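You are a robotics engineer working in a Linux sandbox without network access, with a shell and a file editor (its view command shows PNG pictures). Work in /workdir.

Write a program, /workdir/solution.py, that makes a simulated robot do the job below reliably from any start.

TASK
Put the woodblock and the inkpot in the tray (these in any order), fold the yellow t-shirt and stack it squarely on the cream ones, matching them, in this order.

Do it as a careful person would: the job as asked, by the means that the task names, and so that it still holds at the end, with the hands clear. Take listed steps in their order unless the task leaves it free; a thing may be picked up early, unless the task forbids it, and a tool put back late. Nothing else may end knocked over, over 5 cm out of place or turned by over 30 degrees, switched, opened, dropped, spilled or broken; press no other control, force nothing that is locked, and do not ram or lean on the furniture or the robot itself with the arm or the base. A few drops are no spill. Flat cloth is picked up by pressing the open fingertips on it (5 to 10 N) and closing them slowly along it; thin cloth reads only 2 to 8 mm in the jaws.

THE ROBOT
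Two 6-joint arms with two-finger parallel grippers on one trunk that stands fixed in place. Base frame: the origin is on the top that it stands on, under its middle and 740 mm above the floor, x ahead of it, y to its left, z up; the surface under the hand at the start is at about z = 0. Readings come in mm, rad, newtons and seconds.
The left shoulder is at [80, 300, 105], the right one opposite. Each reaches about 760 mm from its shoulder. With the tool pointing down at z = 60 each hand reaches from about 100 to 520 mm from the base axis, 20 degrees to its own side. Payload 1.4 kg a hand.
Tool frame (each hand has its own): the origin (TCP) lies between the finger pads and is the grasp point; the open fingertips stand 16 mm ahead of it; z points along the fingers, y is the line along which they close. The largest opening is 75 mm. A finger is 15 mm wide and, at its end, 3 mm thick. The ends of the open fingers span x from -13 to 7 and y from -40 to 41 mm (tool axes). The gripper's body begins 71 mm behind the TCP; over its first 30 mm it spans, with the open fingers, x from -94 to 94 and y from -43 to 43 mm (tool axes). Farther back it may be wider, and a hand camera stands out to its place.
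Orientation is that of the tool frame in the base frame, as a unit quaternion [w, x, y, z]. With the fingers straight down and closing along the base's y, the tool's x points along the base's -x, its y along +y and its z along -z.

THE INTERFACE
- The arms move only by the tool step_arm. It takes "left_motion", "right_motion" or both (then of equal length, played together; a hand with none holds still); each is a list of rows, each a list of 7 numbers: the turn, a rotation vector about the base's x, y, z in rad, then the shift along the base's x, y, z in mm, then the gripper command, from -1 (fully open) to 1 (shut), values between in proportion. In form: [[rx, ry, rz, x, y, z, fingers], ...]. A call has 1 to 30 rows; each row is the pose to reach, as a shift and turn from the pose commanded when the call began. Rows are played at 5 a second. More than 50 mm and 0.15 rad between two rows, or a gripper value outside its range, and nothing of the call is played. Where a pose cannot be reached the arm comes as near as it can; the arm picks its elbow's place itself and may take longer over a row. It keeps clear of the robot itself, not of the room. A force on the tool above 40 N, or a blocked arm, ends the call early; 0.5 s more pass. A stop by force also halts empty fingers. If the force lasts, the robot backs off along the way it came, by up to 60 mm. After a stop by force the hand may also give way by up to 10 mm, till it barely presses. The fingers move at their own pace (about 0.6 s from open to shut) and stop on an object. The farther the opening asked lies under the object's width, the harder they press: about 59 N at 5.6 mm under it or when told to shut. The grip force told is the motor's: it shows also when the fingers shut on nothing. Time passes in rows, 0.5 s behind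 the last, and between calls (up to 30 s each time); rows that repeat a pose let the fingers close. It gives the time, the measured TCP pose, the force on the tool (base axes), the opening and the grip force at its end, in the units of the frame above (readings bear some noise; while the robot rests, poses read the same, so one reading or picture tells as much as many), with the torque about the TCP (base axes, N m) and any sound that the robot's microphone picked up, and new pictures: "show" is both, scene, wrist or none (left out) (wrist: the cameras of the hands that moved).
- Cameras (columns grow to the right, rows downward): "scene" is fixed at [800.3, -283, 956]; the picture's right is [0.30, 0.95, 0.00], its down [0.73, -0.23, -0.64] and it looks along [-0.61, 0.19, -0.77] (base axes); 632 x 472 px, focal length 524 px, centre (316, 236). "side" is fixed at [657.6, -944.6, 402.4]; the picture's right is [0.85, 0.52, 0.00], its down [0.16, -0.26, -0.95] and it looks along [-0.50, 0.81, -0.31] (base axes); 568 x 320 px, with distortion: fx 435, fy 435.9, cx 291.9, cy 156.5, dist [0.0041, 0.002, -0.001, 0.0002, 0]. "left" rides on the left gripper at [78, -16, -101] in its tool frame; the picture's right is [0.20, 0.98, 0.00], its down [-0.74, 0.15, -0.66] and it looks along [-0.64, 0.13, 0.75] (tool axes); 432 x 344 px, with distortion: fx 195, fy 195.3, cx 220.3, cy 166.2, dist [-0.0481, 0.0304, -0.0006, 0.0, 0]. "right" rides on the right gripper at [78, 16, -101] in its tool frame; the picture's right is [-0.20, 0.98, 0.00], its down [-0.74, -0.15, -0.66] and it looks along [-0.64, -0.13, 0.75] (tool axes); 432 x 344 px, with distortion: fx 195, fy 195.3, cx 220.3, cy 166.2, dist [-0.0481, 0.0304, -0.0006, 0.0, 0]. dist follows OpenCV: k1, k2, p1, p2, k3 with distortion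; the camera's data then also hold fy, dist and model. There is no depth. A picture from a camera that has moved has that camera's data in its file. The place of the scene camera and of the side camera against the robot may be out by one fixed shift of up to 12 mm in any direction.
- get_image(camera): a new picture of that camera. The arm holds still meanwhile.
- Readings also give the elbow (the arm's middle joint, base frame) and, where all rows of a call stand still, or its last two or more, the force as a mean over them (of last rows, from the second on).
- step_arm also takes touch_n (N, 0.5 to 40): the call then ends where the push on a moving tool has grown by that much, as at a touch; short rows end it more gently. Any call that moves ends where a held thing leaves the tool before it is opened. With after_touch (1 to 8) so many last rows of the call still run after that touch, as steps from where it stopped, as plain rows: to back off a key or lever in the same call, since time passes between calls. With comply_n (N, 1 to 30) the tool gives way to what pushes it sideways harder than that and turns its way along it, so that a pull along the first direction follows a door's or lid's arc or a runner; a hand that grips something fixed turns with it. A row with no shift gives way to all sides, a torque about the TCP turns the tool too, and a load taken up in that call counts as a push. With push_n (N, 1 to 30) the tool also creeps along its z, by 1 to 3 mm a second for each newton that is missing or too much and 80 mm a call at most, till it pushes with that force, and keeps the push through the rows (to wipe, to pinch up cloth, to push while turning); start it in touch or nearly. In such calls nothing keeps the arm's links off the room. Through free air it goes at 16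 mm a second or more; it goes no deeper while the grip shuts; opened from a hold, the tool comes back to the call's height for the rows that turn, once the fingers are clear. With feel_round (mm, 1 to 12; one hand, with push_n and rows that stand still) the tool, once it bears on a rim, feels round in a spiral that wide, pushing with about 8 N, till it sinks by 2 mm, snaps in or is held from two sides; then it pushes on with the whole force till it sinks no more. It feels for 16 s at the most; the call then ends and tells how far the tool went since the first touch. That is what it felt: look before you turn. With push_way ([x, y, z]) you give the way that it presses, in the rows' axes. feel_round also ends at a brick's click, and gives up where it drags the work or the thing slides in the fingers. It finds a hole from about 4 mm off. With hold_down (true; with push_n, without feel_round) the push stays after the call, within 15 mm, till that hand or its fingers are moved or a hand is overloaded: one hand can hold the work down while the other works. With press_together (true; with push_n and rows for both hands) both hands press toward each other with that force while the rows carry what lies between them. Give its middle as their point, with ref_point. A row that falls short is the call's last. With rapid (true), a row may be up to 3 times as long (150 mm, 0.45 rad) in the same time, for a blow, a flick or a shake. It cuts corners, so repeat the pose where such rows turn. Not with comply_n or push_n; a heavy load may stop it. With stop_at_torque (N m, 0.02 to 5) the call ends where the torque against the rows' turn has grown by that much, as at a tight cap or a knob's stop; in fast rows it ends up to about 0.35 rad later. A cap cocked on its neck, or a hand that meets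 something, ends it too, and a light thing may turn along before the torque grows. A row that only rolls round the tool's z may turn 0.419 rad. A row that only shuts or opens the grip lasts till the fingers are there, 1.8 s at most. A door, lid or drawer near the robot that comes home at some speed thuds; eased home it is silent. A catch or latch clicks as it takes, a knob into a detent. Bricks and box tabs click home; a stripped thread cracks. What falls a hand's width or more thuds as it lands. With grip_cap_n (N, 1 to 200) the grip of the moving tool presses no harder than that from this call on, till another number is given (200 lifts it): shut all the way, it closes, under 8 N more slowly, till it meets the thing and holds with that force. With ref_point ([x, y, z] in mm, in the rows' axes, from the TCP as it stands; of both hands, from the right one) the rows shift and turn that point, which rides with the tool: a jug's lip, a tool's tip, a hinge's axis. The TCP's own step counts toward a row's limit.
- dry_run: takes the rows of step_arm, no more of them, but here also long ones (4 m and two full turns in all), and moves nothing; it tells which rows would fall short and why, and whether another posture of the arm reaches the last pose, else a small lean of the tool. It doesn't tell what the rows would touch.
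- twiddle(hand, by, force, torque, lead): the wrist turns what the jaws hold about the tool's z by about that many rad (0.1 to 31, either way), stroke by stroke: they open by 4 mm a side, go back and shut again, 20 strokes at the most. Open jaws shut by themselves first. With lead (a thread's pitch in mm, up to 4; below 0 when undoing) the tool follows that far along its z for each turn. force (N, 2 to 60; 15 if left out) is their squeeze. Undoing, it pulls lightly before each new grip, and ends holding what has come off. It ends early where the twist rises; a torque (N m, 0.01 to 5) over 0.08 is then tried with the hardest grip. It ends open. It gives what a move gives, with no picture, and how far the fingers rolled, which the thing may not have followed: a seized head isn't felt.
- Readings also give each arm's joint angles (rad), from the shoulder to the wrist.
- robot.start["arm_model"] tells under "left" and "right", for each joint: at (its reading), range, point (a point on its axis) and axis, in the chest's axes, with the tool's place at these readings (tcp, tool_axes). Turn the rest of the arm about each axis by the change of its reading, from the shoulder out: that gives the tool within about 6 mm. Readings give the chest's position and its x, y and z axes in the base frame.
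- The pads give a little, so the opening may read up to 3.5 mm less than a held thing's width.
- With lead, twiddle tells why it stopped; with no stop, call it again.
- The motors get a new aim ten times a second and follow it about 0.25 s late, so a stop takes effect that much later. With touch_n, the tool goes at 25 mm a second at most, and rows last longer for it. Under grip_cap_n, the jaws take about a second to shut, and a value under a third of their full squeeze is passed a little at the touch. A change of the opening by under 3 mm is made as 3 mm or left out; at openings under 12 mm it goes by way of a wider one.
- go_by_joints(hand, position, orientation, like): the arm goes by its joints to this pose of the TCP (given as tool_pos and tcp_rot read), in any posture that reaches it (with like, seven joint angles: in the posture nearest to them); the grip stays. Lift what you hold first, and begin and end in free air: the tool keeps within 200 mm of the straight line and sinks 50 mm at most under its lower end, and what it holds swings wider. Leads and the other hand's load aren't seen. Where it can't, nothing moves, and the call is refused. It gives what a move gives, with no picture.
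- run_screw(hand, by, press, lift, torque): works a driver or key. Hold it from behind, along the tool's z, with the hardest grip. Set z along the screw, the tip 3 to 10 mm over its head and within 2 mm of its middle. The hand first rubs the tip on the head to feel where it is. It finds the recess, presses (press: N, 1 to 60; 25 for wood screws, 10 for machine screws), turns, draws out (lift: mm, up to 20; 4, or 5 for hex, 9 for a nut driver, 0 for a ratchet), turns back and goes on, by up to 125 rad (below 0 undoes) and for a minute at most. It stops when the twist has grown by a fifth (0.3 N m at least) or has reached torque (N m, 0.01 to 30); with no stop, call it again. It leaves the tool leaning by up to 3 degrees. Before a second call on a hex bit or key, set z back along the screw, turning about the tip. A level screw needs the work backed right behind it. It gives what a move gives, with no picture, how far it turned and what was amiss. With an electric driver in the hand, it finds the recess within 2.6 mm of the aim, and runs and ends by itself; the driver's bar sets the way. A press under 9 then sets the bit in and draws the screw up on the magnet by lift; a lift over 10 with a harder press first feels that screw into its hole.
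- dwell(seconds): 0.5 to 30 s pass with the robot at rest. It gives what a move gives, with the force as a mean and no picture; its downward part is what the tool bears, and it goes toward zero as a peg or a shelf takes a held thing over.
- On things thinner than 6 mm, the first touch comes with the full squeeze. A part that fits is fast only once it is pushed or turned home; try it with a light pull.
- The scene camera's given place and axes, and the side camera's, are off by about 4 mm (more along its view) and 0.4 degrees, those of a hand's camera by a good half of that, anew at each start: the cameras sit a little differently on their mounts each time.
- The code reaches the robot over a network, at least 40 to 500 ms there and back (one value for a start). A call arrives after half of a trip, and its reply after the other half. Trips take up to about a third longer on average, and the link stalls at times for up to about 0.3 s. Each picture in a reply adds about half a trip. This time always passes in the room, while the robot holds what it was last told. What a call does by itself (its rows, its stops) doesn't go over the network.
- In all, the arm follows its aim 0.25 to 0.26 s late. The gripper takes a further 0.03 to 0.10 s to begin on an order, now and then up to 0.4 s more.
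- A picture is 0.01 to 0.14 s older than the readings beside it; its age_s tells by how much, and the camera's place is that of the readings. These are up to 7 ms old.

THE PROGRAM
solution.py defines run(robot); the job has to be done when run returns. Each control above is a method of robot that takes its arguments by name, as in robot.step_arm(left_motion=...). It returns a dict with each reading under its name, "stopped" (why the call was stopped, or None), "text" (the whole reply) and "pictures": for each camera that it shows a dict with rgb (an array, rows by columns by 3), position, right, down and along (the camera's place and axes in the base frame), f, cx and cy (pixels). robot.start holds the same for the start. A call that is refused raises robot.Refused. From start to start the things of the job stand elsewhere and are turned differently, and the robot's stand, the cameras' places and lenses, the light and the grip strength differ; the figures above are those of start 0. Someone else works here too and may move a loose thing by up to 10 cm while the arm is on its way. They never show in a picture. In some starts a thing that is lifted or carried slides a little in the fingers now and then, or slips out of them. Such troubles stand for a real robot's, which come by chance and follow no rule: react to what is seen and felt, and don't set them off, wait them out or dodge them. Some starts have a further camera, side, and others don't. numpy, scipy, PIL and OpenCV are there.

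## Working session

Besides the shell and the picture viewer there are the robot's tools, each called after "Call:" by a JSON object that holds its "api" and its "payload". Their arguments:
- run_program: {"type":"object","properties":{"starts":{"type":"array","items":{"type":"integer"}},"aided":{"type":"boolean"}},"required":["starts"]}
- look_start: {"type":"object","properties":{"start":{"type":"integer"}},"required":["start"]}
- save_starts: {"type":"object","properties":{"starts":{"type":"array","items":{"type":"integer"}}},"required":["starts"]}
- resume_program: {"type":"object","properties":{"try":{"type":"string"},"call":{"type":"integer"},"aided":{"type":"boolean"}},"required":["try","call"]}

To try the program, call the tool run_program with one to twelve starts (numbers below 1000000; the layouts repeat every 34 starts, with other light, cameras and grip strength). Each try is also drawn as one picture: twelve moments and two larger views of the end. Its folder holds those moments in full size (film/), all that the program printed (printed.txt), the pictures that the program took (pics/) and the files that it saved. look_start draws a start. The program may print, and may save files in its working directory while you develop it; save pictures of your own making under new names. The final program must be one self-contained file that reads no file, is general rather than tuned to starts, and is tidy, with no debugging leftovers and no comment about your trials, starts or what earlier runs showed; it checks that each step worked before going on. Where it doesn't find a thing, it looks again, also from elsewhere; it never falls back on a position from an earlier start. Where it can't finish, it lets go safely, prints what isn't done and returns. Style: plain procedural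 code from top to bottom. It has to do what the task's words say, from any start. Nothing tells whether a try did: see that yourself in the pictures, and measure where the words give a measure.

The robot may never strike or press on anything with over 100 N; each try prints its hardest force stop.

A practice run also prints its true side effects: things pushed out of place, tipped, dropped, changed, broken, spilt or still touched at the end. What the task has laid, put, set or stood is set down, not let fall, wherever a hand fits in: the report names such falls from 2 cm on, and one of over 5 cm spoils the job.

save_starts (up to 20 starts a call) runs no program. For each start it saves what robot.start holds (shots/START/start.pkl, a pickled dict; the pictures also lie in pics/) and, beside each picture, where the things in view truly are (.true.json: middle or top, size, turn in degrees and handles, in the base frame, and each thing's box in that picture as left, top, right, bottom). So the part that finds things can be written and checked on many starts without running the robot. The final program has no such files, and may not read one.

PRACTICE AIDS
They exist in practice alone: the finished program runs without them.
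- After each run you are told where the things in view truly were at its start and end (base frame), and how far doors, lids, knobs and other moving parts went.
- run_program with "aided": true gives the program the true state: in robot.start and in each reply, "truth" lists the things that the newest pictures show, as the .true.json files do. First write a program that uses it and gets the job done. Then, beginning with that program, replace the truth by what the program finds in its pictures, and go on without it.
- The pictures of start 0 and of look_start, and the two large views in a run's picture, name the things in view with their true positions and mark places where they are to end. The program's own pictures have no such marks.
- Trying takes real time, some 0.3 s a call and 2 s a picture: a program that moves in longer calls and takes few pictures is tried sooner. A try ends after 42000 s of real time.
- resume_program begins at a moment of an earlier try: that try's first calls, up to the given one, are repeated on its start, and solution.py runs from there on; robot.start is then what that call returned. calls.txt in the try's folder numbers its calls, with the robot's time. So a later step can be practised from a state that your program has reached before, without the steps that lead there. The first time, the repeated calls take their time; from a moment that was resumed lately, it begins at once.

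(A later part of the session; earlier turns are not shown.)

```bash
cd /workdir && cat src/e_shirt.py | head -420
```

```text
# ---------------------------------------------------------------- the shirt

# From the shirt's middle: where its shoulders are held (and how far inside its edge), and the line of the left fold.
SHOULDERS, INSET, FOLD_LINE = {"left": 111.0, "right": -128.0}, 5.0, 87.0
# The halved shirt: its length, how far from its ends the hands take it, and how far to the pile's right it lies.
LENGTH, FROM_END, SHIFT = 228.0, {"left": 27.0, "right": 79.0}, 42.0
# The hands' way that halves the shirt: how far beyond the collar's place, how high above the pile, what share
# of HEM_LAG the right hand stays behind, and what share of HEM_SLANT both keep to the left.
HALVING = [(70, 420, 1, 1), (170, 370, 1, 0.7), (258, 307, 1, 0.2), (266, 228, 0.3, 0), (256, 217, 0.3, 0)]
HEM_LAG, HEM_SLANT = 45.0, 35.0
# The hands' way that folds the sides: how far left of the pile's middle, how high above it, and the left one's lag.
FOLDING = [(60, 372, 16), (40, 295, 16), (-106, 162, 8), (-101, 154, 8), (61, 28, 0), (71, 12, 0)]
LAST_HOLD = FOLDING[-1][0]
# The heading along which the cuff that is taken sticks out of the heap.
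SLEEVE_HEADING = 108.0


def see_shirt(frame, length, width, z):
    """A map of the shirt, which is expected in or near this rectangle."""
    for camera in views(frame, length, width, z):
        shirt = shirt_map(camera, z)
        if (shirt > 0).sum() > 1000:
            return shirt
    raise Trouble("the shirt is nowhere to be seen")


def find_cuff():
    """The end of the heap's sleeve that lies toward the left arm."""
    heap = GRID[shirt_map(now["overview"], 20) > 0]
    if len(heap) < 1000:
        heap = GRID[see_shirt(BASE["right"] + [240, -150, 0], 400, 600, 20) > 0]
    return end_of(see_shirt((*heap.mean(0), 0), 300, 340, 3), SLEEVE_HEADING, 32)


def take_cuff():
    """Pinches the middle of that sleeve's cuff with the right hand. Returns where."""
    for _ in range(3):
        expected = find_cuff()
        yaw = min(15, radial("right", expected) + 80)
        leans = hover({"right": expected}, {"right": [(yaw, 0)]}, 0, 34)
        corner = end_of(shirt_map(look("right"), 3), SLEEVE_HEADING, 32, expected)
        if corner is not None and np.linalg.norm(corner - expected) < 45:
            cuff = corner + 20 * unit(SLEEVE_HEADING + 97)
            pinch({"right": cuff}, 0, leans, 34, (1.5, 9), 8, {"right": [-8 * unit(SLEEVE_HEADING)] * 2})
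            return cuff
    raise Trouble("the sleeve is not to be seen")


def drag_out(pile):
    """Drags the heap by its sleeve till it lies beside the pile, which draws the collar and the shoulders out.

    Returns the frame in which the collar is to be expected.
    """
    cuff, yaw = take_cuff(), here("right")[3]
    # A heap near the robot is first drawn outward, so that the right hand finds room at its shoulder.
    outward = max(270 - cuff[0], 0)
    beside_pile = np.clip(placed(pile, -70, -76)[1] - 0.2 * outward, -96, max(cuff[1] + 290, -40))
    end = np.array([372 + 0.27 * outward, max(beside_pile, cuff[1] + 220)])
    first = cuff + 60 * unit(95 if cuff[0] > 230 or cuff[1] > -300 else 50)
    second = (335 + 0.66 * outward, max(first[1] + 30, end[1] - 178 - 0.15 * outward))
    # The sleeve stays taut as it comes down, so that its cuff does not fall on the shoulder.
    low, last_leg = 16 + np.clip(in_frame(pile, end)[1] + 180, 0, PILE_TOP), unit(58)
    spots = [(*first, 190), (*second, 145), (*(end - 80 * last_leg), 128), (*(end - 28 * last_leg), low + 40),
             (*end, low)]
    # On its way the hand turns as far as its wrist allows, which takes the twist out of the sleeve.
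    way = [(*cuff, 190, yaw)] + [(*spot, min(radial("right", spot) + 108, yaw + 170)) for spot in spots]
    aside = [here("left"), here("left"), (290, max(end[1] + 270, 220), 170, 0)]
    carry({"right": way, "left": aside}, 250, leans=upright("right", way[-1]))
    let_go(["right"], 40)
    return np.array([*end, 0]) - [150, 175, 6] + outward * np.array([-0.25, 0.25, -0.14])


def see_collar(guess):
    """The frame of the collar, which is expected near guess."""
    for camera in views((*placed(guess, 70, 0), guess[2]), 240, 460, 4):
        misfit, collar = find_collar(shirt_map(camera, 4), guess, np.array([50, 50, 22]), (-128, 128), 12)
        now.setdefault("notes", []).append(("collar1", misfit, collar, guess))  # dev
        if misfit < 6:
            return collar
    raise Trouble("the collar is not to be seen")


def shoulder_point(collar, across):
    """A point just inside the shirt's upper edge, so far from its middle, and the heading from the edge inward."""
    inward = collar[2] - np.sign(across) * 25
    return placed(collar, np.interp(abs(across), EDGE_ACROSS, EDGE_BELOW), across) + INSET * unit(inward), inward


def aim_at_shoulder(hand, collar, pile):
    """Where to pinch a shoulder, as the hand that hovers over it sees it."""
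    camera = look(hand)
    shirt = shirt_map(camera, 4) * (np.linalg.norm(GRID - tip_of(hand)[:2], axis=-1) < 125)
    shirt = np.where(behind_pile(camera, pile), np.maximum(shirt, 0), shirt)
    closer = find_collar(shirt, collar, np.array([17, 17, 5]), (-125, 125), 4.5)[1]
    now.setdefault("notes", []).append(("collar2", 0, in_frame(collar, closer)))  # dev
    return inside_edge(shirt, *shoulder_point(closer, SHOULDERS[hand]), INSET, 20)


def halving_way(hand, target, taut):
    """A hand's waypoints from where the shirt hangs to where its collar lies at target; taut parts the hands."""
    # The hem hangs narrower than it is, and its right part touches down later, beside the pile.
    outward, lag = (1, 0) if hand == "left" else (-1, HEM_LAG)
    below, across = shoulder_point((0, 0, 0), SHOULDERS[hand])[0] + [0, outward * taut]
    first = max(10 - lag, reach(target - [0, 0, 90], hand, -across - HEM_SLANT, 225))
    path = [(first, HEM_SLANT, 495 - below), (first, HEM_SLANT, 440 - below)]
    path += [(max(along - behind * lag, first + 45), slant * HEM_SLANT, height - below)
             for along, height, behind, slant in HALVING]
    path += [(below + 18, 0, 28), (below, 0, 8)]
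    return [(*placed(target, along, across + aside), PILE_TOP + height) for along, aside, height in path]


def take_shoulders(collar, target, pile):
    """Pinches both shoulders, with yaws that also serve for laying the shirt down with its collar at target."""
    points, yaws, nudges = {}, {}, {}
    for hand, across in SHOULDERS.items():
        points[hand], inward = shoulder_point(collar, across)
        hanging, *_, end = halving_way(hand, target, 0)
        yaws[hand] = []
        for yaw, cost in yaws_for(hand, points[hand], inward + 10 * (hand == "left"), 25):
            later = yaw + target[2] - collar[2]
            strain = arm_shape(hand, np.array(hanging), attitude(later, LEANS[:, None], SWAYS))[0].min()
            yaws[hand].append((yaw, cost + max(strain - 1, 0) / 2 + grip_options(hand, end, [(later, 0)])[0][0]))
        to_neck = unit(heading_of(collar[:2] - points[hand]))
        nudges[hand] = (5 * to_neck + 7 * unit(inward), 8 * to_neck - 4 * unit(inward))
    # Close beside the pile, the open fingers hover higher.
    leans = hover(points, yaws, np.clip(in_frame(pile, points["left"])[1] + PILE_WIDTH / 2 + 45, 0, 25), 60)
    pinch({hand: aim_at_shoulder(hand, collar, pile) for hand in HANDS}, 0, leans, 28, (1.1, 3.6), 8, nudges)


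def halve(target):
    """Hangs the shirt from its shoulders and lays it down, its collar at target and its lower half under its chest.

    Returns the frame in which the collar has been laid.
    """
    line = tip_of("left") - tip_of("right")
    places = {hand: shoulder_point((0, 0, 0), across)[0] for hand, across in SHOULDERS.items()}
    between = places["left"] - places["right"]
    taut = (np.linalg.norm(line[:2]) - np.linalg.norm(between)) / 2 + 2
    ways = {}
    for hand in HANDS:
        yaw = here(hand)[3] + target[2] + heading_of(between) - heading_of(line)
        path = [(*spot, yaw) for spot in halving_way(hand, target, taut)]
        ways[hand] = [tip_of(hand) + [0, 0, 90], (370, tip_of(hand)[1], 440), (340, path[0][1], path[0][2])] + path
    leans = best_grips({hand: grip_options(hand, way[-2][:3], [(way[-2][3], 0)]) for hand, way in ways.items()})[2]
    carry({hand: ways[hand][:4] for hand in HANDS}, 300, wait=3)
    carry({hand: ways[hand][4:-3] for hand in HANDS}, 200, wait=1)
    carry({hand: ways[hand][-3:-1] for hand in HANDS}, 200, leans=leans)
    carry({hand: ways[hand][-1:] for hand in HANDS}, 100, leans=leans)
    heading = heading_of(tip_of("left") - tip_of("right")) - heading_of(between)
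    collar = np.mean([placed((*tip_of(hand)[:2], heading), *-places[hand]) for hand in HANDS], 0)
    let_go(HANDS, 34)
    return np.append(collar, heading)


def halved_length(collar):
    """How far from its collar the halved shirt's fold lies."""
    shirt = see_shirt((*placed(collar, LENGTH / 2, 0), collar[2]), 280, 360, PILE_TOP + 10)
    lengths = [320 - edge_along(shirt, placed(collar, 320, across), collar[2] + 180, 200) for across in (0, 60, 90)]
    now.setdefault("notes", []).append(("lengths", lengths, collar))  # dev
    length = np.nanmedian(lengths + [LENGTH])
    if abs(length - LENGTH) > 65:
        raise Trouble("the shirt has not come to lie in half")
    return length


def take_side(collar, length, offsets):
    """Pinches the halved shirt through all its layers on the line of its left fold.

    Returns the frame of its middle, and how much lower than it reads each hand is.
    """
    ends, sags = [], {}
    for hand, end, inward, inset, least in (("left", length, -1, 27, 3.0), ("right", 0, 1, 52, 3.8)):
        point = placed(collar, end + inward * FROM_END[hand], FOLD_LINE + 0.4 * offsets[hand])
        leans = hover({hand: point}, {hand: yaws_for(hand, point, collar[2] + 90, 15)}, PILE_TOP, 60, right=18)
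        closer = inside_edge(shirt_map(look(hand), PILE_TOP + 10), point, collar[2] + 90 - 90 * inward, inset, 22)
        now.setdefault("notes", []).append(("aim", hand, in_frame(collar, point), in_frame(collar, closer)))  # dev
        point += 0.8 * (closer - point)
        pinch({hand: point}, PILE_TOP, leans, 60, (least, 60), 10, {hand: [12 * inward * unit(collar[2])] * 2})
        ends.append(in_frame(collar, point)[0] - inward * FROM_END[hand])
        sags[hand] = 1.3 * np.clip(tip_of(hand)[2] - PILE_TOP - 6, -6, 14)
    now.setdefault("notes", []).append(("sags", sags))  # dev
    return np.array([*placed(collar, np.mean(ends), 0), collar[2]]), sags


def fold_sides(middle, pile, offsets, sags):
    """Hangs the halved shirt from the line of its left fold and lays it on the pile, both sides under its middle."""
    ways = {}
    # The end without the sleeve touches down later, so its hand stays behind the other.
    for hand, taut, lags in (("left", 2, True), ("right", -8, False)):
        along, held = in_frame(middle, tip_of(hand))
        spots = [(*placed(middle, along, held - aside), height) for aside, height in ((20, 100), (50, 300))]
        spots += [(*placed(pile, along + taut, across + lag * lags + offsets[hand]), height)
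                  for across, height, lag in FOLDING]
        yaw = here(hand)[3] + pile[2] - middle[2]
        ways[hand] = [(x, y, PILE_TOP + height + sags[hand], yaw) for x, y, height in spots]
    # The right hand ends upright; the left one makes room.
    leans = upright("right", ways["right"][-1])
    carry({hand: ways[hand][:3] for hand in HANDS}, 250, wait=5)
    carry({hand: ways[hand][3:5] for hand in HANDS}, 200, wait=1)
    carry({hand: ways[hand][5:7] for hand in HANDS}, 200, leans=leans)
    carry({hand: ways[hand][7:] for hand in HANDS}, 100, leans=leans)
    let_go(HANDS, 24)


def pat(pile):
    """Presses the loops of the folds flat, all round the stack."""
    half = [(-50, 68), (20, 68), (84, 68), (84, 22)]
    spots = [placed(pile, along, side * across) for side in (1, -1) for along, across in half[::side]]
    for hand in HANDS:
        mine = [spot for spot in spots if (hand == "left") == (np.linalg.norm(spot - BASE["left"][:2]) < 530)]
        if mine:
            hover({hand: mine[0]}, {hand: [(radial(hand, mine[0]), 0)]}, PILE_TOP + 30, 30)
            move({hand: [(*spot, PILE_TOP + height, radial(hand, spot))
                         for spot in mine for height in (66, 8, 8, 8, 66, 66)]}, 350)


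def flaws(pile):
    """What is seen to be wrong with the folded shirt's outline, in words; empty if it is neat."""
    camera = clear_view(pile, 330, 300, PILE_TOP + 6)
    shirt = np.minimum(shirt_map(camera, PILE_TOP + 6), shirt_map(camera, PILE_TOP + 20))
    points = in_frame(pile, GRID[shirt > 0])
    if len(points) < 2000:
        return ["it is not seen on the pile"]
    low, high = np.percentile(points, [0.1, 99.9], axis=0)
    size = np.array([PILE_LENGTH, PILE_WIDTH])
    fill = cv2.contourArea(cv2.convexHull(points.astype(np.float32))) / np.prod(high - low)
    now.setdefault("notes", []).append(("outline", low, high, fill * 100))  # dev
    checks = {"its size is not that of the pile": abs(high - low - size).max() > 25,
              "its edges are not those of the pile": max(abs(low + size / 2).max(), abs(high - size / 2).max()) > 25,
              "it is not square": fill < 0.84}
    return [words for words, wrong in checks.items() if wrong]


def sight_pile(pile):
    """Each hand looks at the pile's corner where it will lay the shirt.

    Returns how far the scene camera is out, and how far to the left of that each hand has to aim.
    """
    errors = {}
    for hand, along in (("left", 80), ("right", -60)):
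        point = placed(pile, along, LAST_HOLD)
        yaws = yaws_for(hand, point, pile[2] + 90, 15)
        if grip_options(hand, (*point, PILE_TOP + 18), yaws)[0][0] < 2:
            hover({hand: point}, {hand: yaws}, PILE_TOP - 18, 75)
            error = in_frame(pile, pile_beside(hand, pile))
            now.setdefault("notes", []).append(("sight", hand, error, pile.copy()))  # dev
            errors |= {hand: error} if np.linalg.norm(error) < 42 else {}
    mean = 0.9 * np.mean(list(errors.values()) or [[0, 0]], 0)
    offsets = {hand: 0.9 * errors[hand][1] - mean[1] if hand in errors else 0.0 for hand in HANDS}
    return np.append(placed(pile, *mean) - pile[:2], 0), offsets
```

```bash
cd /workdir && cat src/a_arms.py
```

```text
"""Puts the inkpot and the woodblock in the tray, then folds the yellow t-shirt onto the cream ones.

The heap is dragged out by a sleeve until its shoulders show. Hung from these, the shirt is laid on the pile in half;
hung again from one side, it is laid down with both sides tucked under, so that its collar shows on top.

Lengths are in mm and angles in degrees, in the base frame. A frame is (x, y, heading).
"""
from itertools import product

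import cv2
import numpy as np
from scipy.spatial.transform import Rotation

HANDS = ("left", "right")
OTHER = {"left": "right", "right": "left"}
BASE = {"left": np.array([60.0, 300.0, 0.0]), "right": np.array([60.0, -300.0, 0.0])}
DOWN = np.diag([-1.0, 1.0, -1.0])
TIP = 16.0
# The arm's links, the bend that is built into its elbow (rad), and the ranges of its joints (rad).
UPPER_ARM, FOREARM, WRIST, KNEE = 264.0, 252.3, 74.1, 0.24
WRIST_TO_TIP = np.array([44.0, 0.0, 166.3 + TIP])
LIMITS = np.array([[-2.58, 2.58], [-1.536, 2.059], [0.035, 3.054],
                   [-1.536, 1.536], [-1.536, 1.536], [-2.059, 2.059]])
# Balls that cover a hand (tool axes, from the fingertips) and their radii; the arm's balls follow.
HAND_BALLS = np.array([[-3, 0, -18], [-24, 0, -56], [-20, -30, -98], [-20, 30, -98], [-68, -30, -98],
                       [-68, 30, -98], [-44, 0, -145], [-44, 0, -185], [80, 0, -120], [25, 0, -137]], float)
RADII = np.array([18, 34, 30, 30, 30, 30, 36, 42, 22, 16, 56, 44, 36, 36, 58, 66, 36, 36, 46], float)
LEANS, SWAYS = np.arange(-45.0, 106.0, 5.0), np.arange(-75.0, 76.0, 5.0)

# The newest readings and pictures, and what is known of the cameras and the tray.
now = {}


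class Trouble(Exception):
    """A step has failed in a way that trying again has not mended."""


# ---------------------------------------------------------------- geometry

def wrap(angle):
    """The same angle between -180 and 180."""
    return (angle + 180.0) % 360.0 - 180.0


def unit(heading):
    """The unit vector along a heading."""
    return np.array([np.cos(np.radians(heading)), np.sin(np.radians(heading))])


def heading_of(vector):
    """The heading of a vector, seen from above."""
    return np.degrees(np.arctan2(vector[1], vector[0]))


def placed(frame, along, across):
    """The point so far along a frame's axis and so far to its left."""
    return np.asarray(frame[:2]) + along * unit(frame[2]) + across * unit(frame[2] + 90)


def in_frame(frame, points):
    """How far along a frame's axis and how far to its left points lie."""
    return (np.asarray(points)[..., :2] - frame[:2]) @ np.array([unit(frame[2]), unit(frame[2] + 90)]).T


def at_height(points, z):
    """Points on the table, raised to z."""
    points = np.asarray(points, float)
    return np.concatenate([points, np.broadcast_to(z, points.shape[:-1])[..., None]], -1)


def radial(hand, point):
    """The heading from an arm's base to a point."""
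    return heading_of(np.asarray(point[:2]) - BASE[hand][:2])


def attitude(yaw, lean, sway):
    """Tool axes. The fingers close along yaw + 90, lean toward yaw and sway toward yaw + 90."""
    lean, sway = np.broadcast_arrays(np.radians(lean), np.radians(sway))
    tilt = Rotation.from_rotvec(np.stack([sway, -lean, 0 * lean], -1).reshape(-1, 3)).as_matrix()
    turn = Rotation.from_rotvec([0, 0, np.radians(yaw)]).as_matrix()
    return (turn @ tilt @ DOWN).reshape(lean.shape + (3, 3))


# ---------------------------------------------------------------- the arms

def tool_axes(hand):
    """The tool's axes as columns."""
    return Rotation.from_quat(np.roll(now[hand + "_tcp_rot"], -1)).as_matrix()


def tip_of(hand):
    """The point between the fingertips."""
    return np.array(now[hand + "_tool_pos"]) + TIP * tool_axes(hand)[:, 2]


def attitude_of(hand):
    """Yaw, lean and sway of a hand as it stands."""
    axes = tool_axes(hand)
    pivot = np.cross([0, 0, -1], axes[:, 2])
    tilt = pivot * np.arccos(np.clip(-axes[2, 2], -1, 1)) / max(np.linalg.norm(pivot), 1e-9)
    yaw = heading_of(-Rotation.from_rotvec(-tilt).apply(axes[:, 0]))
    yaw = radial(hand, tip_of(hand)) + wrap(yaw - radial(hand, tip_of(hand)))
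    return yaw, -np.degrees(tilt[:2] @ unit(yaw + 90)), np.degrees(tilt[:2] @ unit(yaw))


def arm_shape(hand, tip, axes):
    """For fingertips at tip with any number of attitudes: the strain of each, and the arm's balls."""
    wrist = tip - axes @ WRIST_TO_TIP - BASE[hand]
    slew, radius = np.arctan2(wrist[..., 1], wrist[..., 0]), np.hypot(wrist[..., 0], wrist[..., 1])
    c, s = np.cos(slew)[..., None], np.sin(slew)[..., None]
    ahead, aside = c * axes[..., 0, :] + s * axes[..., 1, :], c * axes[..., 1, :] - s * axes[..., 0, :]
    pitch = np.arctan2(ahead[..., 2], axes[..., 2, 2])
    pitch = pitch + 2 * np.pi * (pitch < -1)
    r = radius - 20 - WRIST * np.sin(pitch)
    z = wrist[..., 2] - 105 - WRIST * np.cos(pitch)
    span = np.hypot(r, z)
    bend = np.arccos(np.clip((span ** 2 - UPPER_ARM ** 2 - FOREARM ** 2) / (2 * UPPER_ARM * FOREARM), -1, 1))
    lift = np.arctan2(r, z) - np.arctan2(FOREARM * np.sin(bend), UPPER_ARM + FOREARM * np.cos(bend))
    joints = np.stack([slew, lift, bend + KNEE, pitch - lift - bend - KNEE,
                       np.arcsin(np.clip(-aside[..., 2], -1, 1)), np.arctan2(aside[..., 0], aside[..., 1])], -1)
    margin = np.minimum(joints - LIMITS[:, 0], LIMITS[:, 1] - joints).min(-1)

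    elbow = UPPER_ARM * np.stack([np.sin(lift), np.cos(lift)], -1)
    knee = elbow - 55 * np.stack([np.cos(lift + bend + KNEE), -np.sin(lift + bend + KNEE)], -1)
    end = np.stack([r, z], -1)
    motor = end + np.stack([np.sin(pitch), np.cos(pitch)], -1) @ [[WRIST, 64], [-64, WRIST]]
    links = np.stack([motor, end, (2 * end + knee) / 3, (end + 2 * knee) / 3, knee,
                      elbow, elbow * 0.68, elbow * 0.36, elbow * 0], -2) + [20, 105]
    links = np.stack([c * links[..., 0], s * links[..., 0], links[..., 1]], -1) + BASE[hand]
    balls = np.concatenate([tip + np.einsum("...ij,kj->...ki", axes, HAND_BALLS), links], -2)

    own = gap(balls[..., :10, :], RADII[:10], balls[..., -3:, :], RADII[-3:])
    pole = (np.hypot(balls[..., 0], balls[..., 1]) - RADII).min(-1) - 45
    floor = (balls[..., 2:, 2] - RADII[2:]).min(-1) - 45
    strain = (barrier(margin, 0.16, 0.03) + barrier(UPPER_ARM + FOREARM - span, 32, 6) + barrier(own, 45, 20)
              + barrier(pole, 20, 0) + barrier(floor, 15, -25) + barrier(radius, 100, 30))
    return strain, balls


def barrier(value, easy, hard):
    """A cost that is 0 from easy on, 1 at hard, and grows steeply beyond."""
    excess = np.maximum((easy - value) / (easy - hard), 0)
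    return excess ** 2 + 10 * np.maximum(excess - 1, 0)


def gap(balls, radii, others, other_radii):
    """The least distance between two sets of balls."""
    square = ((balls ** 2).sum(-1)[..., None] + (others ** 2).sum(-1)[..., None, :]
              - 2 * balls @ np.swapaxes(others, -1, -2))
    return (np.sqrt(np.maximum(square, 0)) - radii[:, None] - other_radii).min((-1, -2))


def crowding(balls, others, room=0):
    """The cost of two arms being near each other."""
    return barrier(gap(balls, RADII, others, RADII) - room, 45, 12)


def balls_of(hand):
    """The balls of an arm as it stands."""
    return arm_shape(hand, tip_of(hand), tool_axes(hand))[1]


def grip_options(hand, point, yaws, wish=0):
    """Level attitudes at a point for these (yaw, cost), the easiest first: (cost, yaw, lean, balls)."""
    leans = np.arange(-30.0, 46.0, 5.0)
    options = []
    for yaw, cost in yaws:
        costs = cost + ((leans - wish) / 50) ** 2 + ((yaw - radial(hand, point)) / 150) ** 2
        for rise in (35, 0):
            strain, balls = arm_shape(hand, np.add(point, [0, 0, rise]), attitude(yaw, leans, 0))
            costs = costs + strain
        options += zip(costs, [yaw] * len(leans), leans, balls)
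    return sorted(options, key=lambda option: option[0])[:80]


def yaws_for(hand, point, closing, slack):
    """The yaws that close the fingers along this heading, or within slack of it, each with its cost."""
    return [(radial(hand, point) + wrap(closing - 90 + half_turn + off - radial(hand, point)), (off / 25) ** 2)
            for half_turn in (0, 180) for off in np.arange(-slack, slack + 1, 5)]


def best_grips(options):
    """Of each hand's options, those that are easiest together: their cost, the yaws and the leans."""
    lists = list(options.values())
    total = np.array([option[0] for option in lists[0]])
    if len(lists) == 2:
        first, second = (np.array([option[3] for option in each]) for each in lists)
        total = total[:, None] + [option[0] for option in lists[1]] + crowding(first[:, None], second)
    picks = {hand: options[hand][k] for hand, k in zip(options, np.unravel_index(total.argmin(), total.shape))}
    return total.min(), {hand: picks[hand][1] for hand in picks}, {hand: picks[hand][2] for hand in picks}


def easiest_leans(costs, first):
    """The smooth sequence of (lean, sway) from first on that has the least sum of the rows' costs."""
    total = costs[0] + ((LEANS[:, None] - first[0]) ** 2 + (SWAYS - first[1]) ** 2) / 150
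    total[(abs(LEANS[:, None] - first[0]) > 18) | (abs(SWAYS - first[1]) > 18)] += 1e4
    steps = np.arange(-3, 4)
    effort = (steps[:, None] ** 2 + steps ** 2).ravel() / 12
    choices = []
    for cost in costs[1:]:
        near = np.lib.stride_tricks.sliding_window_view(np.pad(total, 3, constant_values=1e9), (7, 7))
        near = near.reshape(total.shape + (49,)) + effort
        choices.append(near.argmin(-1))
        total = near.min(-1) + cost
    cells = [np.unravel_index(total.argmin(), total.shape)]
    for choice in reversed(choices):
        i, j = cells[-1]
        cells.append((i + choice[i, j] // 7 - 3, j + choice[i, j] % 7 - 3))
    return cells[::-1]


def sample_ways(ways, speed):
    """Rows (x, y, z, yaw, opening) through the waypoints, equally many for each hand."""
    rows = {hand: [np.array([*tip_of(hand), attitude_of(hand)[0], now["opening"][hand]])] for hand in ways}
    for k in range(max(len(way) for way in ways.values())):
        goals = {}
        for hand, way in ways.items():
            goals[hand] = rows[hand][-1].copy()
            given = way[min(k, len(way) - 1)]
            goals[hand][:len(given)] = given
        count = max(max(np.linalg.norm(goals[hand][:3] - rows[hand][-1][:3]) / (speed / 5),
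                        abs(goals[hand][3] - rows[hand][-1][3]) / 15, 1) for hand in ways)
        for hand in ways:
            rows[hand] += list(np.linspace(rows[hand][-1], goals[hand], int(np.ceil(count - 0.2)) + 1)[1:])
    return {hand: np.array(rows[hand][1:]) for hand in ways}


def plan(ways, speed, leans, room):
    """Rows (tip, axes, opening) for each hand, leant so as to reach and to keep clear of the other arm."""
    rows = sample_ways(ways, speed)
    spare = max([np.ceil(max(abs(attitude_of(hand)[1] - lean), abs(attitude_of(hand)[2])) / 15) - len(rows[hand])
                 for hand, lean in leans.items()] + [0])
    axes, costs, balls, chosen = {}, {}, {}, {}
    for hand in ways:
        rows[hand] = np.vstack([rows[hand][:1]] * int(spare) + [rows[hand]])
        wish = ((LEANS[:, None] - leans.get(hand, 0)) ** 2 + SWAYS ** 2) / 90 ** 2
        axes[hand] = np.array([attitude(row[3], LEANS[:, None], SWAYS) for row in rows[hand]])
        strains, balls[hand] = zip(*[arm_shape(hand, row[:3], each) for row, each in zip(rows[hand], axes[hand])])
        costs[hand] = np.array(strains) + wish
        if len(ways) == 2 and not any(now["opening"].values()):
            # Fingers that tilt along the line between the hands twist the cloth that they carry.
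            line = unit(heading_of(rows["left"][-1] - rows["right"][-1]))
            costs[hand] += (axes[hand][..., :2, 2] @ line / 0.7) ** 2
        if hand in leans:
            costs[hand][-1] += 1e3 * (wish > 1e-6)
    count = len(rows[hand])
    taken = {hand: [balls_of(hand)] * count for hand in HANDS if hand not in ways}
    for hand in list(ways) * len(ways):
        crowd = [crowding(mine, others, room) for mine, others in zip(balls[hand], taken.get(OTHER[hand], []))]
        total = costs[hand] + (np.array(crowd) if crowd else 0)
        chosen[hand] = easiest_leans(total, attitude_of(hand)[1:])
        taken[hand] = [each[cell] for each, cell in zip(balls[hand], chosen[hand])]
        now.setdefault("strain", {})[hand] = [round(float(each[cell]), 1) for each, cell in zip(total, chosen[hand])]  # dev
    return {hand: [(row[:3], each[cell], row[4]) for row, each, cell in zip(rows[hand], axes[hand], chosen[hand])]
            for hand in ways}


def play(rows, **options):
    """Runs rows (tip, axes, opening) as shifts from where the hands stand."""
    count = len(next(iter(rows.values())))
    for first in range(0, count, 30):
        call = dict(options)
        if first + 30 < count:
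            call.pop("show", None)
        for hand in rows:
            start, facing = np.array(now[hand + "_tool_pos"]), tool_axes(hand)
            motion = [[*Rotation.from_matrix(axes @ facing.T).as_rotvec(), *(tip - TIP * axes[:, 2] - start),
                       np.clip(1 - opening / 37.5, -1, 1)] for tip, axes, opening in rows[hand][first:first + 30]]
            call[hand + "_motion"] = np.array(motion).tolist()
            now["opening"][hand] = rows[hand][first:first + 30][-1][2]
        if "push_n" not in call:
            call["rapid"] = True
        now.update({"pictures": {}} | now["robot"].step_arm(**call))
        if now["stopped"] or "out of reach" in now["text"]:
            return


def soften(rows):
    """The rows, with more put in wherever a turn between two of them would be too long for the arm."""
    last = {hand: (tip_of(hand), tool_axes(hand)) for hand in rows}
    result = {hand: [] for hand in rows}
    for step in zip(*rows.values()):
        turns = {hand: Rotation.from_matrix(row[1] @ last[hand][1].T).as_rotvec() for hand, row in zip(rows, step)}
        parts = 1 + int(max(np.linalg.norm(turn) for turn in turns.values()) / 0.44)
        for hand, (tip, axes, opening) in zip(rows, step):
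            for share in np.arange(1, parts + 1) / parts:
                result[hand].append((last[hand][0] + share * (tip - last[hand][0]),
                                     Rotation.from_rotvec(share * turns[hand]).as_matrix() @ last[hand][1], opening))
            last[hand] = (tip, axes)
    return result


def move(ways, speed=350, leans=None, wait=0, **options):
    """Takes the fingertips through waypoints (x, y, z[, yaw[, opening]]), and rests there for wait rows.

    A hand in leans ends level with that lean.
    """
    for room in (0, 20, 40):
        rows = soften(plan(ways, speed, leans or {}, room))
        play({hand: rows[hand] + rows[hand][-1:] * wait for hand in rows}, **options)
        if "meet the other arm" not in now["text"]:
            return
        # Empty hands part and begin again; with something held, the arms tilt apart and then finish the move.
        if all(now["opening"].values()):
            play({hand: [(tip_of(hand) + [0, 60 * outward, 25], tool_axes(hand), now["opening"][hand])]
                  for hand, outward in zip(HANDS, (1, -1))})
        else:
            ways = {hand: [tip_of(hand)] * 2 + way[-1:] for hand, way in ways.items()}
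```

```bash
cd /workdir && cat src/b_eyes.py
```

```text
# ---------------------------------------------------------------- seeing

# Maps show the table from above, on this grid.
CELL = 2.0
CORNER = np.array([0.0, -840.0])
GRID = np.stack(np.meshgrid(np.arange(0, 680, CELL), np.arange(-840, 760, CELL), indexing="ij"), -1)
SQUARE = np.array([[-0.5, -0.5], [0.5, -0.5], [0.5, 0.5], [-0.5, 0.5]])
PILE_TOP, PILE_LENGTH, PILE_WIDTH, BOARD_WIDTH, TRAY_FLOOR = 48.0, 229.0, 189.0, 220.0, 10.0
PILE_OUTLINE = np.array([[-98, -55], [-86, -89], [103, -80], [108, 0], [103, 80], [-86, 89], [-98, 55]], float)
# Each rigid thing's outline in its own frame, and the heights of its foot and its top.
SHAPES = {"tray": (SQUARE * [85, 180], 6.0, 28.0),
          "pile": (PILE_OUTLINE, PILE_TOP, PILE_TOP),
          "pile's corner": (PILE_OUTLINE, 10.0, PILE_TOP),
          "inkpot": (21 * unit(np.arange(0, 360, 20)).T, 0.0, 40.0),
          "woodblock": (SQUARE * [48, 36], 0.0, 20.0)}
# The shirt's upper edge: how far it lies below the neck's points, at these distances from its middle.
EDGE_ACROSS, EDGE_BELOW = [0, 25, 40, 54, 67, 100, 140], [13, 12, 8, 0, 10, 29, 45]


def project(camera, points):
    """Pixels of points, and their depths."""
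    rays = np.asarray(points, float) - camera["position"]
    depth = rays @ camera["along"]
    x, y = (rays @ camera[axis] / np.maximum(depth, 1.0) for axis in ("right", "down"))
    x, y = np.clip(x, -3, 3), np.clip(y, -3, 3)
    if camera.get("dist") is not None:
        k1, k2, p1, p2, k3 = camera["dist"]
        r = np.minimum(x * x + y * y, 3.0)
        scale = 1 + r * (k1 + r * (k2 + r * k3))
        x, y = (x * scale + 2 * p1 * x * y + p2 * (r + 2 * x * x), y * scale + p1 * (r + 2 * y * y) + 2 * p2 * x * y)
    pixels = np.stack([camera["f"] * x + camera["cx"], camera.get("fy", camera["f"]) * y + camera["cy"]], -1)
    return pixels, depth


def from_above(camera, image, z, grid=GRID):
    """An image of the camera's, drawn onto a level grid at height z; 0 where the camera does not look."""
    pixels, depth = project(camera, at_height(grid, z))
    pixels = np.where(depth[..., None] > 1, pixels, -9).astype(np.float32)
    return cv2.remap(image.astype(np.float32), pixels[..., 0], pixels[..., 1], cv2.INTER_LINEAR)


def read_map(image, points):
    """The values of a map at points on the table."""
    cells = ((np.asarray(points) - CORNER) / CELL).astype(np.float32)
    flat = cells.reshape(-1, 2)
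    flat = np.pad(flat, ((0, -len(flat) % 256), (0, 0))).reshape(-1, 256, 2)
    values = cv2.remap(image.astype(np.float32), flat[..., 1], flat[..., 0], cv2.INTER_LINEAR)
    return values.ravel()[:cells.size // 2].reshape(cells.shape[:-1])


def pixels_in(camera, points):
    """The pixels that the hull of these points covers."""
    hull = cv2.convexHull(project(camera, points)[0].astype(np.int32))
    return cv2.fillConvexPoly(np.zeros(camera["rgb"].shape[:2], np.uint8), hull, 1)


def shadow_of(camera, balls, margin):
    """The pixels that these balls of an arm cover."""
    mask = np.zeros(camera["rgb"].shape[:2], np.uint8)
    pixels, depths = project(camera, balls)
    for pixel, depth, radius in zip(pixels, depths, RADII):
        if depth > radius:
            cv2.circle(mask, tuple(pixel.astype(int)), int(camera["f"] * (radius + margin) / depth), 1, -1)
    return mask > 0


def own_fingers(camera, hand):
    """The pixels of a hand's camera that show the hand itself."""
    half = now[hand + "_grip_width"] / 2
    parts = [[(x, side * (half + y), z) for x, y, z in
              ((6, -1, 1), (6, 5, 1), (-13, -1, 1), (-13, 5, 1), (-80, -1, -80), (-80, 27, -80),
               (-2, -1, -80), (-2, 27, -75), (-2, 25, -62))] for side in (-1, 1)]
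    parts.append([(x, y, z) for x in (-4, -90) for y in (-58, 58) for z in (-84, -150)])
    mask = np.max([pixels_in(camera, tip_of(hand) + np.array(part) @ tool_axes(hand).T) for part in parts], 0)
    return cv2.dilate(mask, np.ones((7, 7), np.uint8)) > 0


def hues(camera):
    """A picture's colours as logarithms: red over green, green over blue, and green."""
    red, green, blue = np.moveaxis(np.log(cv2.GaussianBlur(camera["rgb"].astype(np.float32), (0, 0), 0.7) + 4), 2, 0)
    return np.stack([red - green, green - blue, green], -1)


def table_hues(camera):
    """The colour of the bare table in this camera, against which all other colours are judged."""
    samples = from_above(camera, hues(camera), 0.0, GRID[50:235:3, 210:720:3]).reshape(-1, 3)
    return np.median(samples[(abs(samples[:, :2] - [-0.03, 0.12]).max(1) < 0.2) & (samples[:, 2] > 4.3)], 0)


def look(name):
    """The newest picture of a camera, with its colours, its field (middle, radius) and what the arms leave free."""
    pictures = now["pictures"] if name in now["pictures"] else now["robot"].get_image(camera=name)["pictures"]
    camera = dict(pictures[name])
    camera["position"] = camera["position"] + now["scene shift"] * (name == "scene")
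    camera["field"] = (tip_of(name), 330) if name in HANDS else (BASE["left"] + [270, -100, 0], 560)
    camera["warm"], camera["golden"], camera["bright"] = np.moveaxis(hues(camera) - now["table"][name], 2, 0)
    covered = [own_fingers(camera, hand) if hand == name else shadow_of(camera, balls_of(hand), 12) for hand in HANDS]
    camera["free"] = ~(covered[0] | covered[1])
    return camera


def likeness(camera, name):
    """+1 where a picture has this thing's colour, -1 where it has another, 0 where something is in the way."""
    warm, golden, bright = camera["warm"], camera["golden"], camera["bright"]
    margins = {"tray": (-golden - 0.24, -warm - 0.05),
               "pile": ((bright - 0.25) / 2, 0.11 - golden),
               "pile's corner": (2 * (warm - 0.04), 0.16 - golden, golden + 0.16),
               "inkpot": (golden / 2 - warm - 0.12, golden + 0.06, -warm - 0.06),
               "woodblock": ((warm + golden - 0.18) / 2, warm + 0.08, golden - warm + 0.09),
               "shirt": (golden - 0.37, golden - 1.3 * warm - 0.14)}[name]
    score = np.clip(np.min(margins, 0) / 0.06, -1, 1)
    if name == "pile's corner":
        # Close up, the pile's top may be too bright to show any colour.
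        score = np.where((camera["rgb"].min(-1) > 210) & (bright > 0.2), 1, score)
    if name == "woodblock":
        # The board's edge and the pile's side have much the same colour as the block.
        edge = [(*placed(now["tray"], along, across), z)
                for along in (-56, 316) for across, z in ((85, 6), (116, 6), (90, 45))]
        score = np.where(pixels_in(camera, edge), np.minimum(score, 0), score)
    cover = {"tray": "inkpot", "pile": "shirt"}.get(name)
    clear = camera["free"] & (likeness(camera, cover) <= 0) if cover else camera["free"]
    return np.where(clear, score, np.maximum(score, 0) * (name != "pile"))


def fit_shape(camera, score, name, guess, lift):
    """The frame near guess in which a thing's silhouette best covers its colour, and the goodness of that fit."""
    outline, foot, top = SHAPES[name]
    size = np.linalg.norm(outline, axis=1).max()
    cell = size / 70
    steps = np.arange(-130, 131) * cell
    seen = from_above(camera, score, top + lift, guess[:2] + np.stack(np.meshgrid(steps, steps, indexing="ij"), -1))
    eye = np.asarray(camera["position"])
    shrink = (eye[2] - top - lift) / (eye[2] - foot - lift)

    def masks(frame):
        """The thing's top, and its top with its sides."""
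        corners = np.array([placed(frame, *corner) for corner in outline])
        for points in (corners, np.vstack([corners, eye[:2] + shrink * (corners - eye[:2])])):
            cells = np.round(16 * ((points - guess[:2])[:, ::-1] / cell + 130)).astype(np.int32)
            yield cv2.fillConvexPoly(np.zeros(seen.shape, np.uint8), cv2.convexHull(cells), 1, shift=4)

    on_top, on_sides = np.minimum(seen, 0) * 0.7, np.maximum(seen, 0.3 * seen)

    def cover(frame):
        """Its top must have its colour; its sides, which may lie in shade, count for less."""
        return sum(cv2.mean(values, mask)[0] * cv2.countNonZero(mask)
                   for values, mask in zip((on_top, on_sides), masks(frame)))

    turns = {"woodblock": range(0, 180, 30), "tray": (-20, 0, 20), "pile": (-20, 0, 20)}.get(name, [0])
    frames = [np.add(guess, [0, 0, turn]) for turn in turns]
    may_turn = name not in ("inkpot", "pile's corner")
    moves = np.vstack([np.zeros(3), np.eye(3), -np.eye(3)]) * [1, 1, 70 / size * may_turn]
    for step in np.repeat([8, 4, 2, 1], 5) * cell:
        frames = [max(frame + step * moves, key=cover) for frame in frames]
        frames = sorted(frames, key=cover)[-1 if step < 5 * cell else 0:]
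    face, whole = masks(frames[-1])
    ring = cv2.dilate(whole, np.ones((41, 41))) - cv2.dilate(whole, np.ones((11, 11)))
    return frames[-1], cv2.mean(np.maximum(seen, 0), face)[0] - 2 * cv2.mean(np.maximum(seen, 0), ring)[0]


def find(name, camera, field=None, lift=0.0, misses=()):
    """The frame of a rigid thing that this picture shows within a field, or None; misses were tried in vain."""
    outline, _, top = SHAPES[name]
    near, within = field or camera["field"]
    score = likeness(camera, name)
    seen = np.maximum(from_above(camera, score, top + lift), 0)
    width = np.ptp(outline, axis=0).mean() / CELL
    response = cv2.blur(seen, (int(width),) * 2) - cv2.blur(seen, (int(2.5 * width),) * 2)
    response[np.linalg.norm(GRID - near[:2], axis=-1) > within] = 0
    fits = [(None, 0.35 if name == "tray" else 0.55)]
    for _ in range(3):
        peak = np.unravel_index(response.argmax(), response.shape)
        if response[peak] > 0.2:
            frame, goodness = fit_shape(camera, score, name, np.append(GRID[peak], 0), lift)
            fits.append((frame, goodness - 0.2 * sum(np.linalg.norm(frame[:2] - miss[:2]) < 40 for miss in misses)))
        response[np.linalg.norm(GRID - GRID[peak], axis=-1) < 1.2 * width * CELL] = 0
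    now.setdefault("fits", []).append((name, [round(fit[1], 2) for fit in fits[1:]]))  # dev
    return max(fits, key=lambda fit: fit[1])[0]


def pile_beside(hand, pile):
    """The pile's frame as told by its corner next to a hand's fingertips, where the hand's tilt matters least."""
    camera = look(hand)
    circle = at_height(tip_of(hand)[:2] + 70 * unit(np.arange(0, 360, 10)).T, PILE_TOP)
    near = pixels_in(camera, circle) * camera["free"]
    return fit_shape(camera, likeness(camera, "pile's corner") * near, "pile's corner", pile, 0)[0]


def behind_pile(camera, pile):
    """A map of the table that the pile hides from a camera."""
    eye = np.asarray(camera["position"])
    crossing = GRID + (eye[:2] - GRID) * PILE_TOP / eye[2]
    return (abs(in_frame(pile, crossing)) < [PILE_LENGTH / 2, PILE_WIDTH / 2]).all(-1)


def shirt_map(camera, z):
    """The yellow shirt from above: +1 on it (its print too), -1 beside it, 0 where that is not seen."""
    steep = np.linalg.norm(GRID - camera["position"][:2], axis=-1) < 2.2 * (camera["position"][2] - z)
    seen = from_above(camera, likeness(camera, "shirt"), z) * steep
    yellow = cv2.morphologyEx((seen > 0.1).astype(np.uint8), cv2.MORPH_OPEN, np.ones((3, 3)))
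    # The shirt is the largest yellow patch, with those that only a finger or an arm parts from it.
    covered = from_above(camera, ~camera["free"], z) * cv2.dilate(yellow, np.ones((31, 31))) > 0
    labels = cv2.connectedComponents(cv2.dilate(yellow | covered, np.ones((3, 3))))[1] * yellow
    patch = yellow * (labels == np.bincount(labels.ravel(), yellow.ravel()).argmax()) * (yellow.sum() > 150)
    cv2.drawContours(patch, cv2.findContours(patch, cv2.RETR_EXTERNAL, cv2.CHAIN_APPROX_NONE)[0], -1, 1, -1)
    core, near = cv2.erode(patch, np.ones((3, 3))) > 0, cv2.dilate(patch, np.ones((5, 5))) > 0
    return np.where(core, 1, np.where(near, seen, -abs(seen))).astype(np.float32)


def distance_to_edge(shirt):
    """Signed distance to the shirt's edge, positive outside."""
    inside = (shirt > 0).astype(np.uint8)
    outward, inward = (np.minimum(cv2.distanceTransform(mask, cv2.DIST_L2, 5), 99) for mask in (1 - inside, inside))
    return CELL * (outward - inward + inside - 0.5)


def find_collar(shirt, guess, doubt, span, buried):
    """The misfit and the frame of the shirt's upper edge (between the neck's points, down the body) near a guess.

    span is the stretch of that edge to look at; buried is the misfit of a piece that has more cloth beyond it.
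    """
    across = np.linspace(*span, 45)
    line = np.stack([np.interp(abs(across), EDGE_ACROSS, EDGE_BELOW), across], -1)
    weights = np.interp(abs(across), [70, 132], [1, 0.5])
    # The back of the neck may lie lower than it does on a flat shirt.
    leeway = np.interp(abs(across), [20, 50], [0.3, 1])
    distance = distance_to_edge(shirt)

    def misfit(frames):
        """The mean distance from the line in each of these frames to the edge that is seen."""
        along = unit(frames[:, 2]).T[:, None]
        points = frames[:, None, :2] + line[:, :1] * along + line[:, 1:] * along[..., ::-1] * [-1, 1]
        beyond, outside = read_map(shirt, points - 9 * along), read_map(distance, points)
        errors = np.where(abs(beyond) < 0.05, 3, np.minimum(np.maximum(-outside, outside * leeway), 9))
        return np.where(beyond > 0.5, buried, errors) @ weights / weights.sum()

    steps = np.stack(np.meshgrid(*[np.linspace(-1, 1, 25)] * 3), -1).reshape(-1, 3)
    frames = guess + steps * doubt
    for spread in (0.12, 0.02):
        costs = misfit(frames) + 0.6 * (((frames - guess) / doubt) ** 2).sum(1)
        frames = frames[costs.argmin()] + steps[::7] * spread * doubt
    return misfit(frames).min(), frames[misfit(frames).argmin()]


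def edge_along(shirt, start, heading, length):
    """How far from start, going along heading, the shirt is first seen; nan where its edge is hidden."""
    steps = np.arange(0.0, length)
    values = read_map(shirt, start + steps[:, None] * unit(heading))
    first = np.argmax(values > 0.1)
    return steps[first] - 0.5 if first > 4 and values[first - 4] < -0.3 else np.nan


def end_of(shirt, heading, radius, near=None):
    """The middle of the cloth within radius of the shirt's farthest point along heading, or None."""
    points = GRID[shirt > 0]
    if near is not None:
        points = points[np.linalg.norm(points - near[:2], axis=1) < 70]
    if len(points) < 100:
        return None
    tip = points[np.argsort(points @ unit(heading))[-6:]].mean(0)
    return points[np.linalg.norm(points - tip, axis=1) < radius].mean(0)


def inside_edge(shirt, point, inward, inset, doubt):
    """The point so far inside the shirt's edge, on the line through a point near it; that point if no edge is seen."""
    depth = edge_along(shirt, point - (inset + doubt + 5) * unit(inward), inward, 2 * doubt + 5)
    return point if np.isnan(depth) else point + (depth - doubt - 5) * unit(inward)
```

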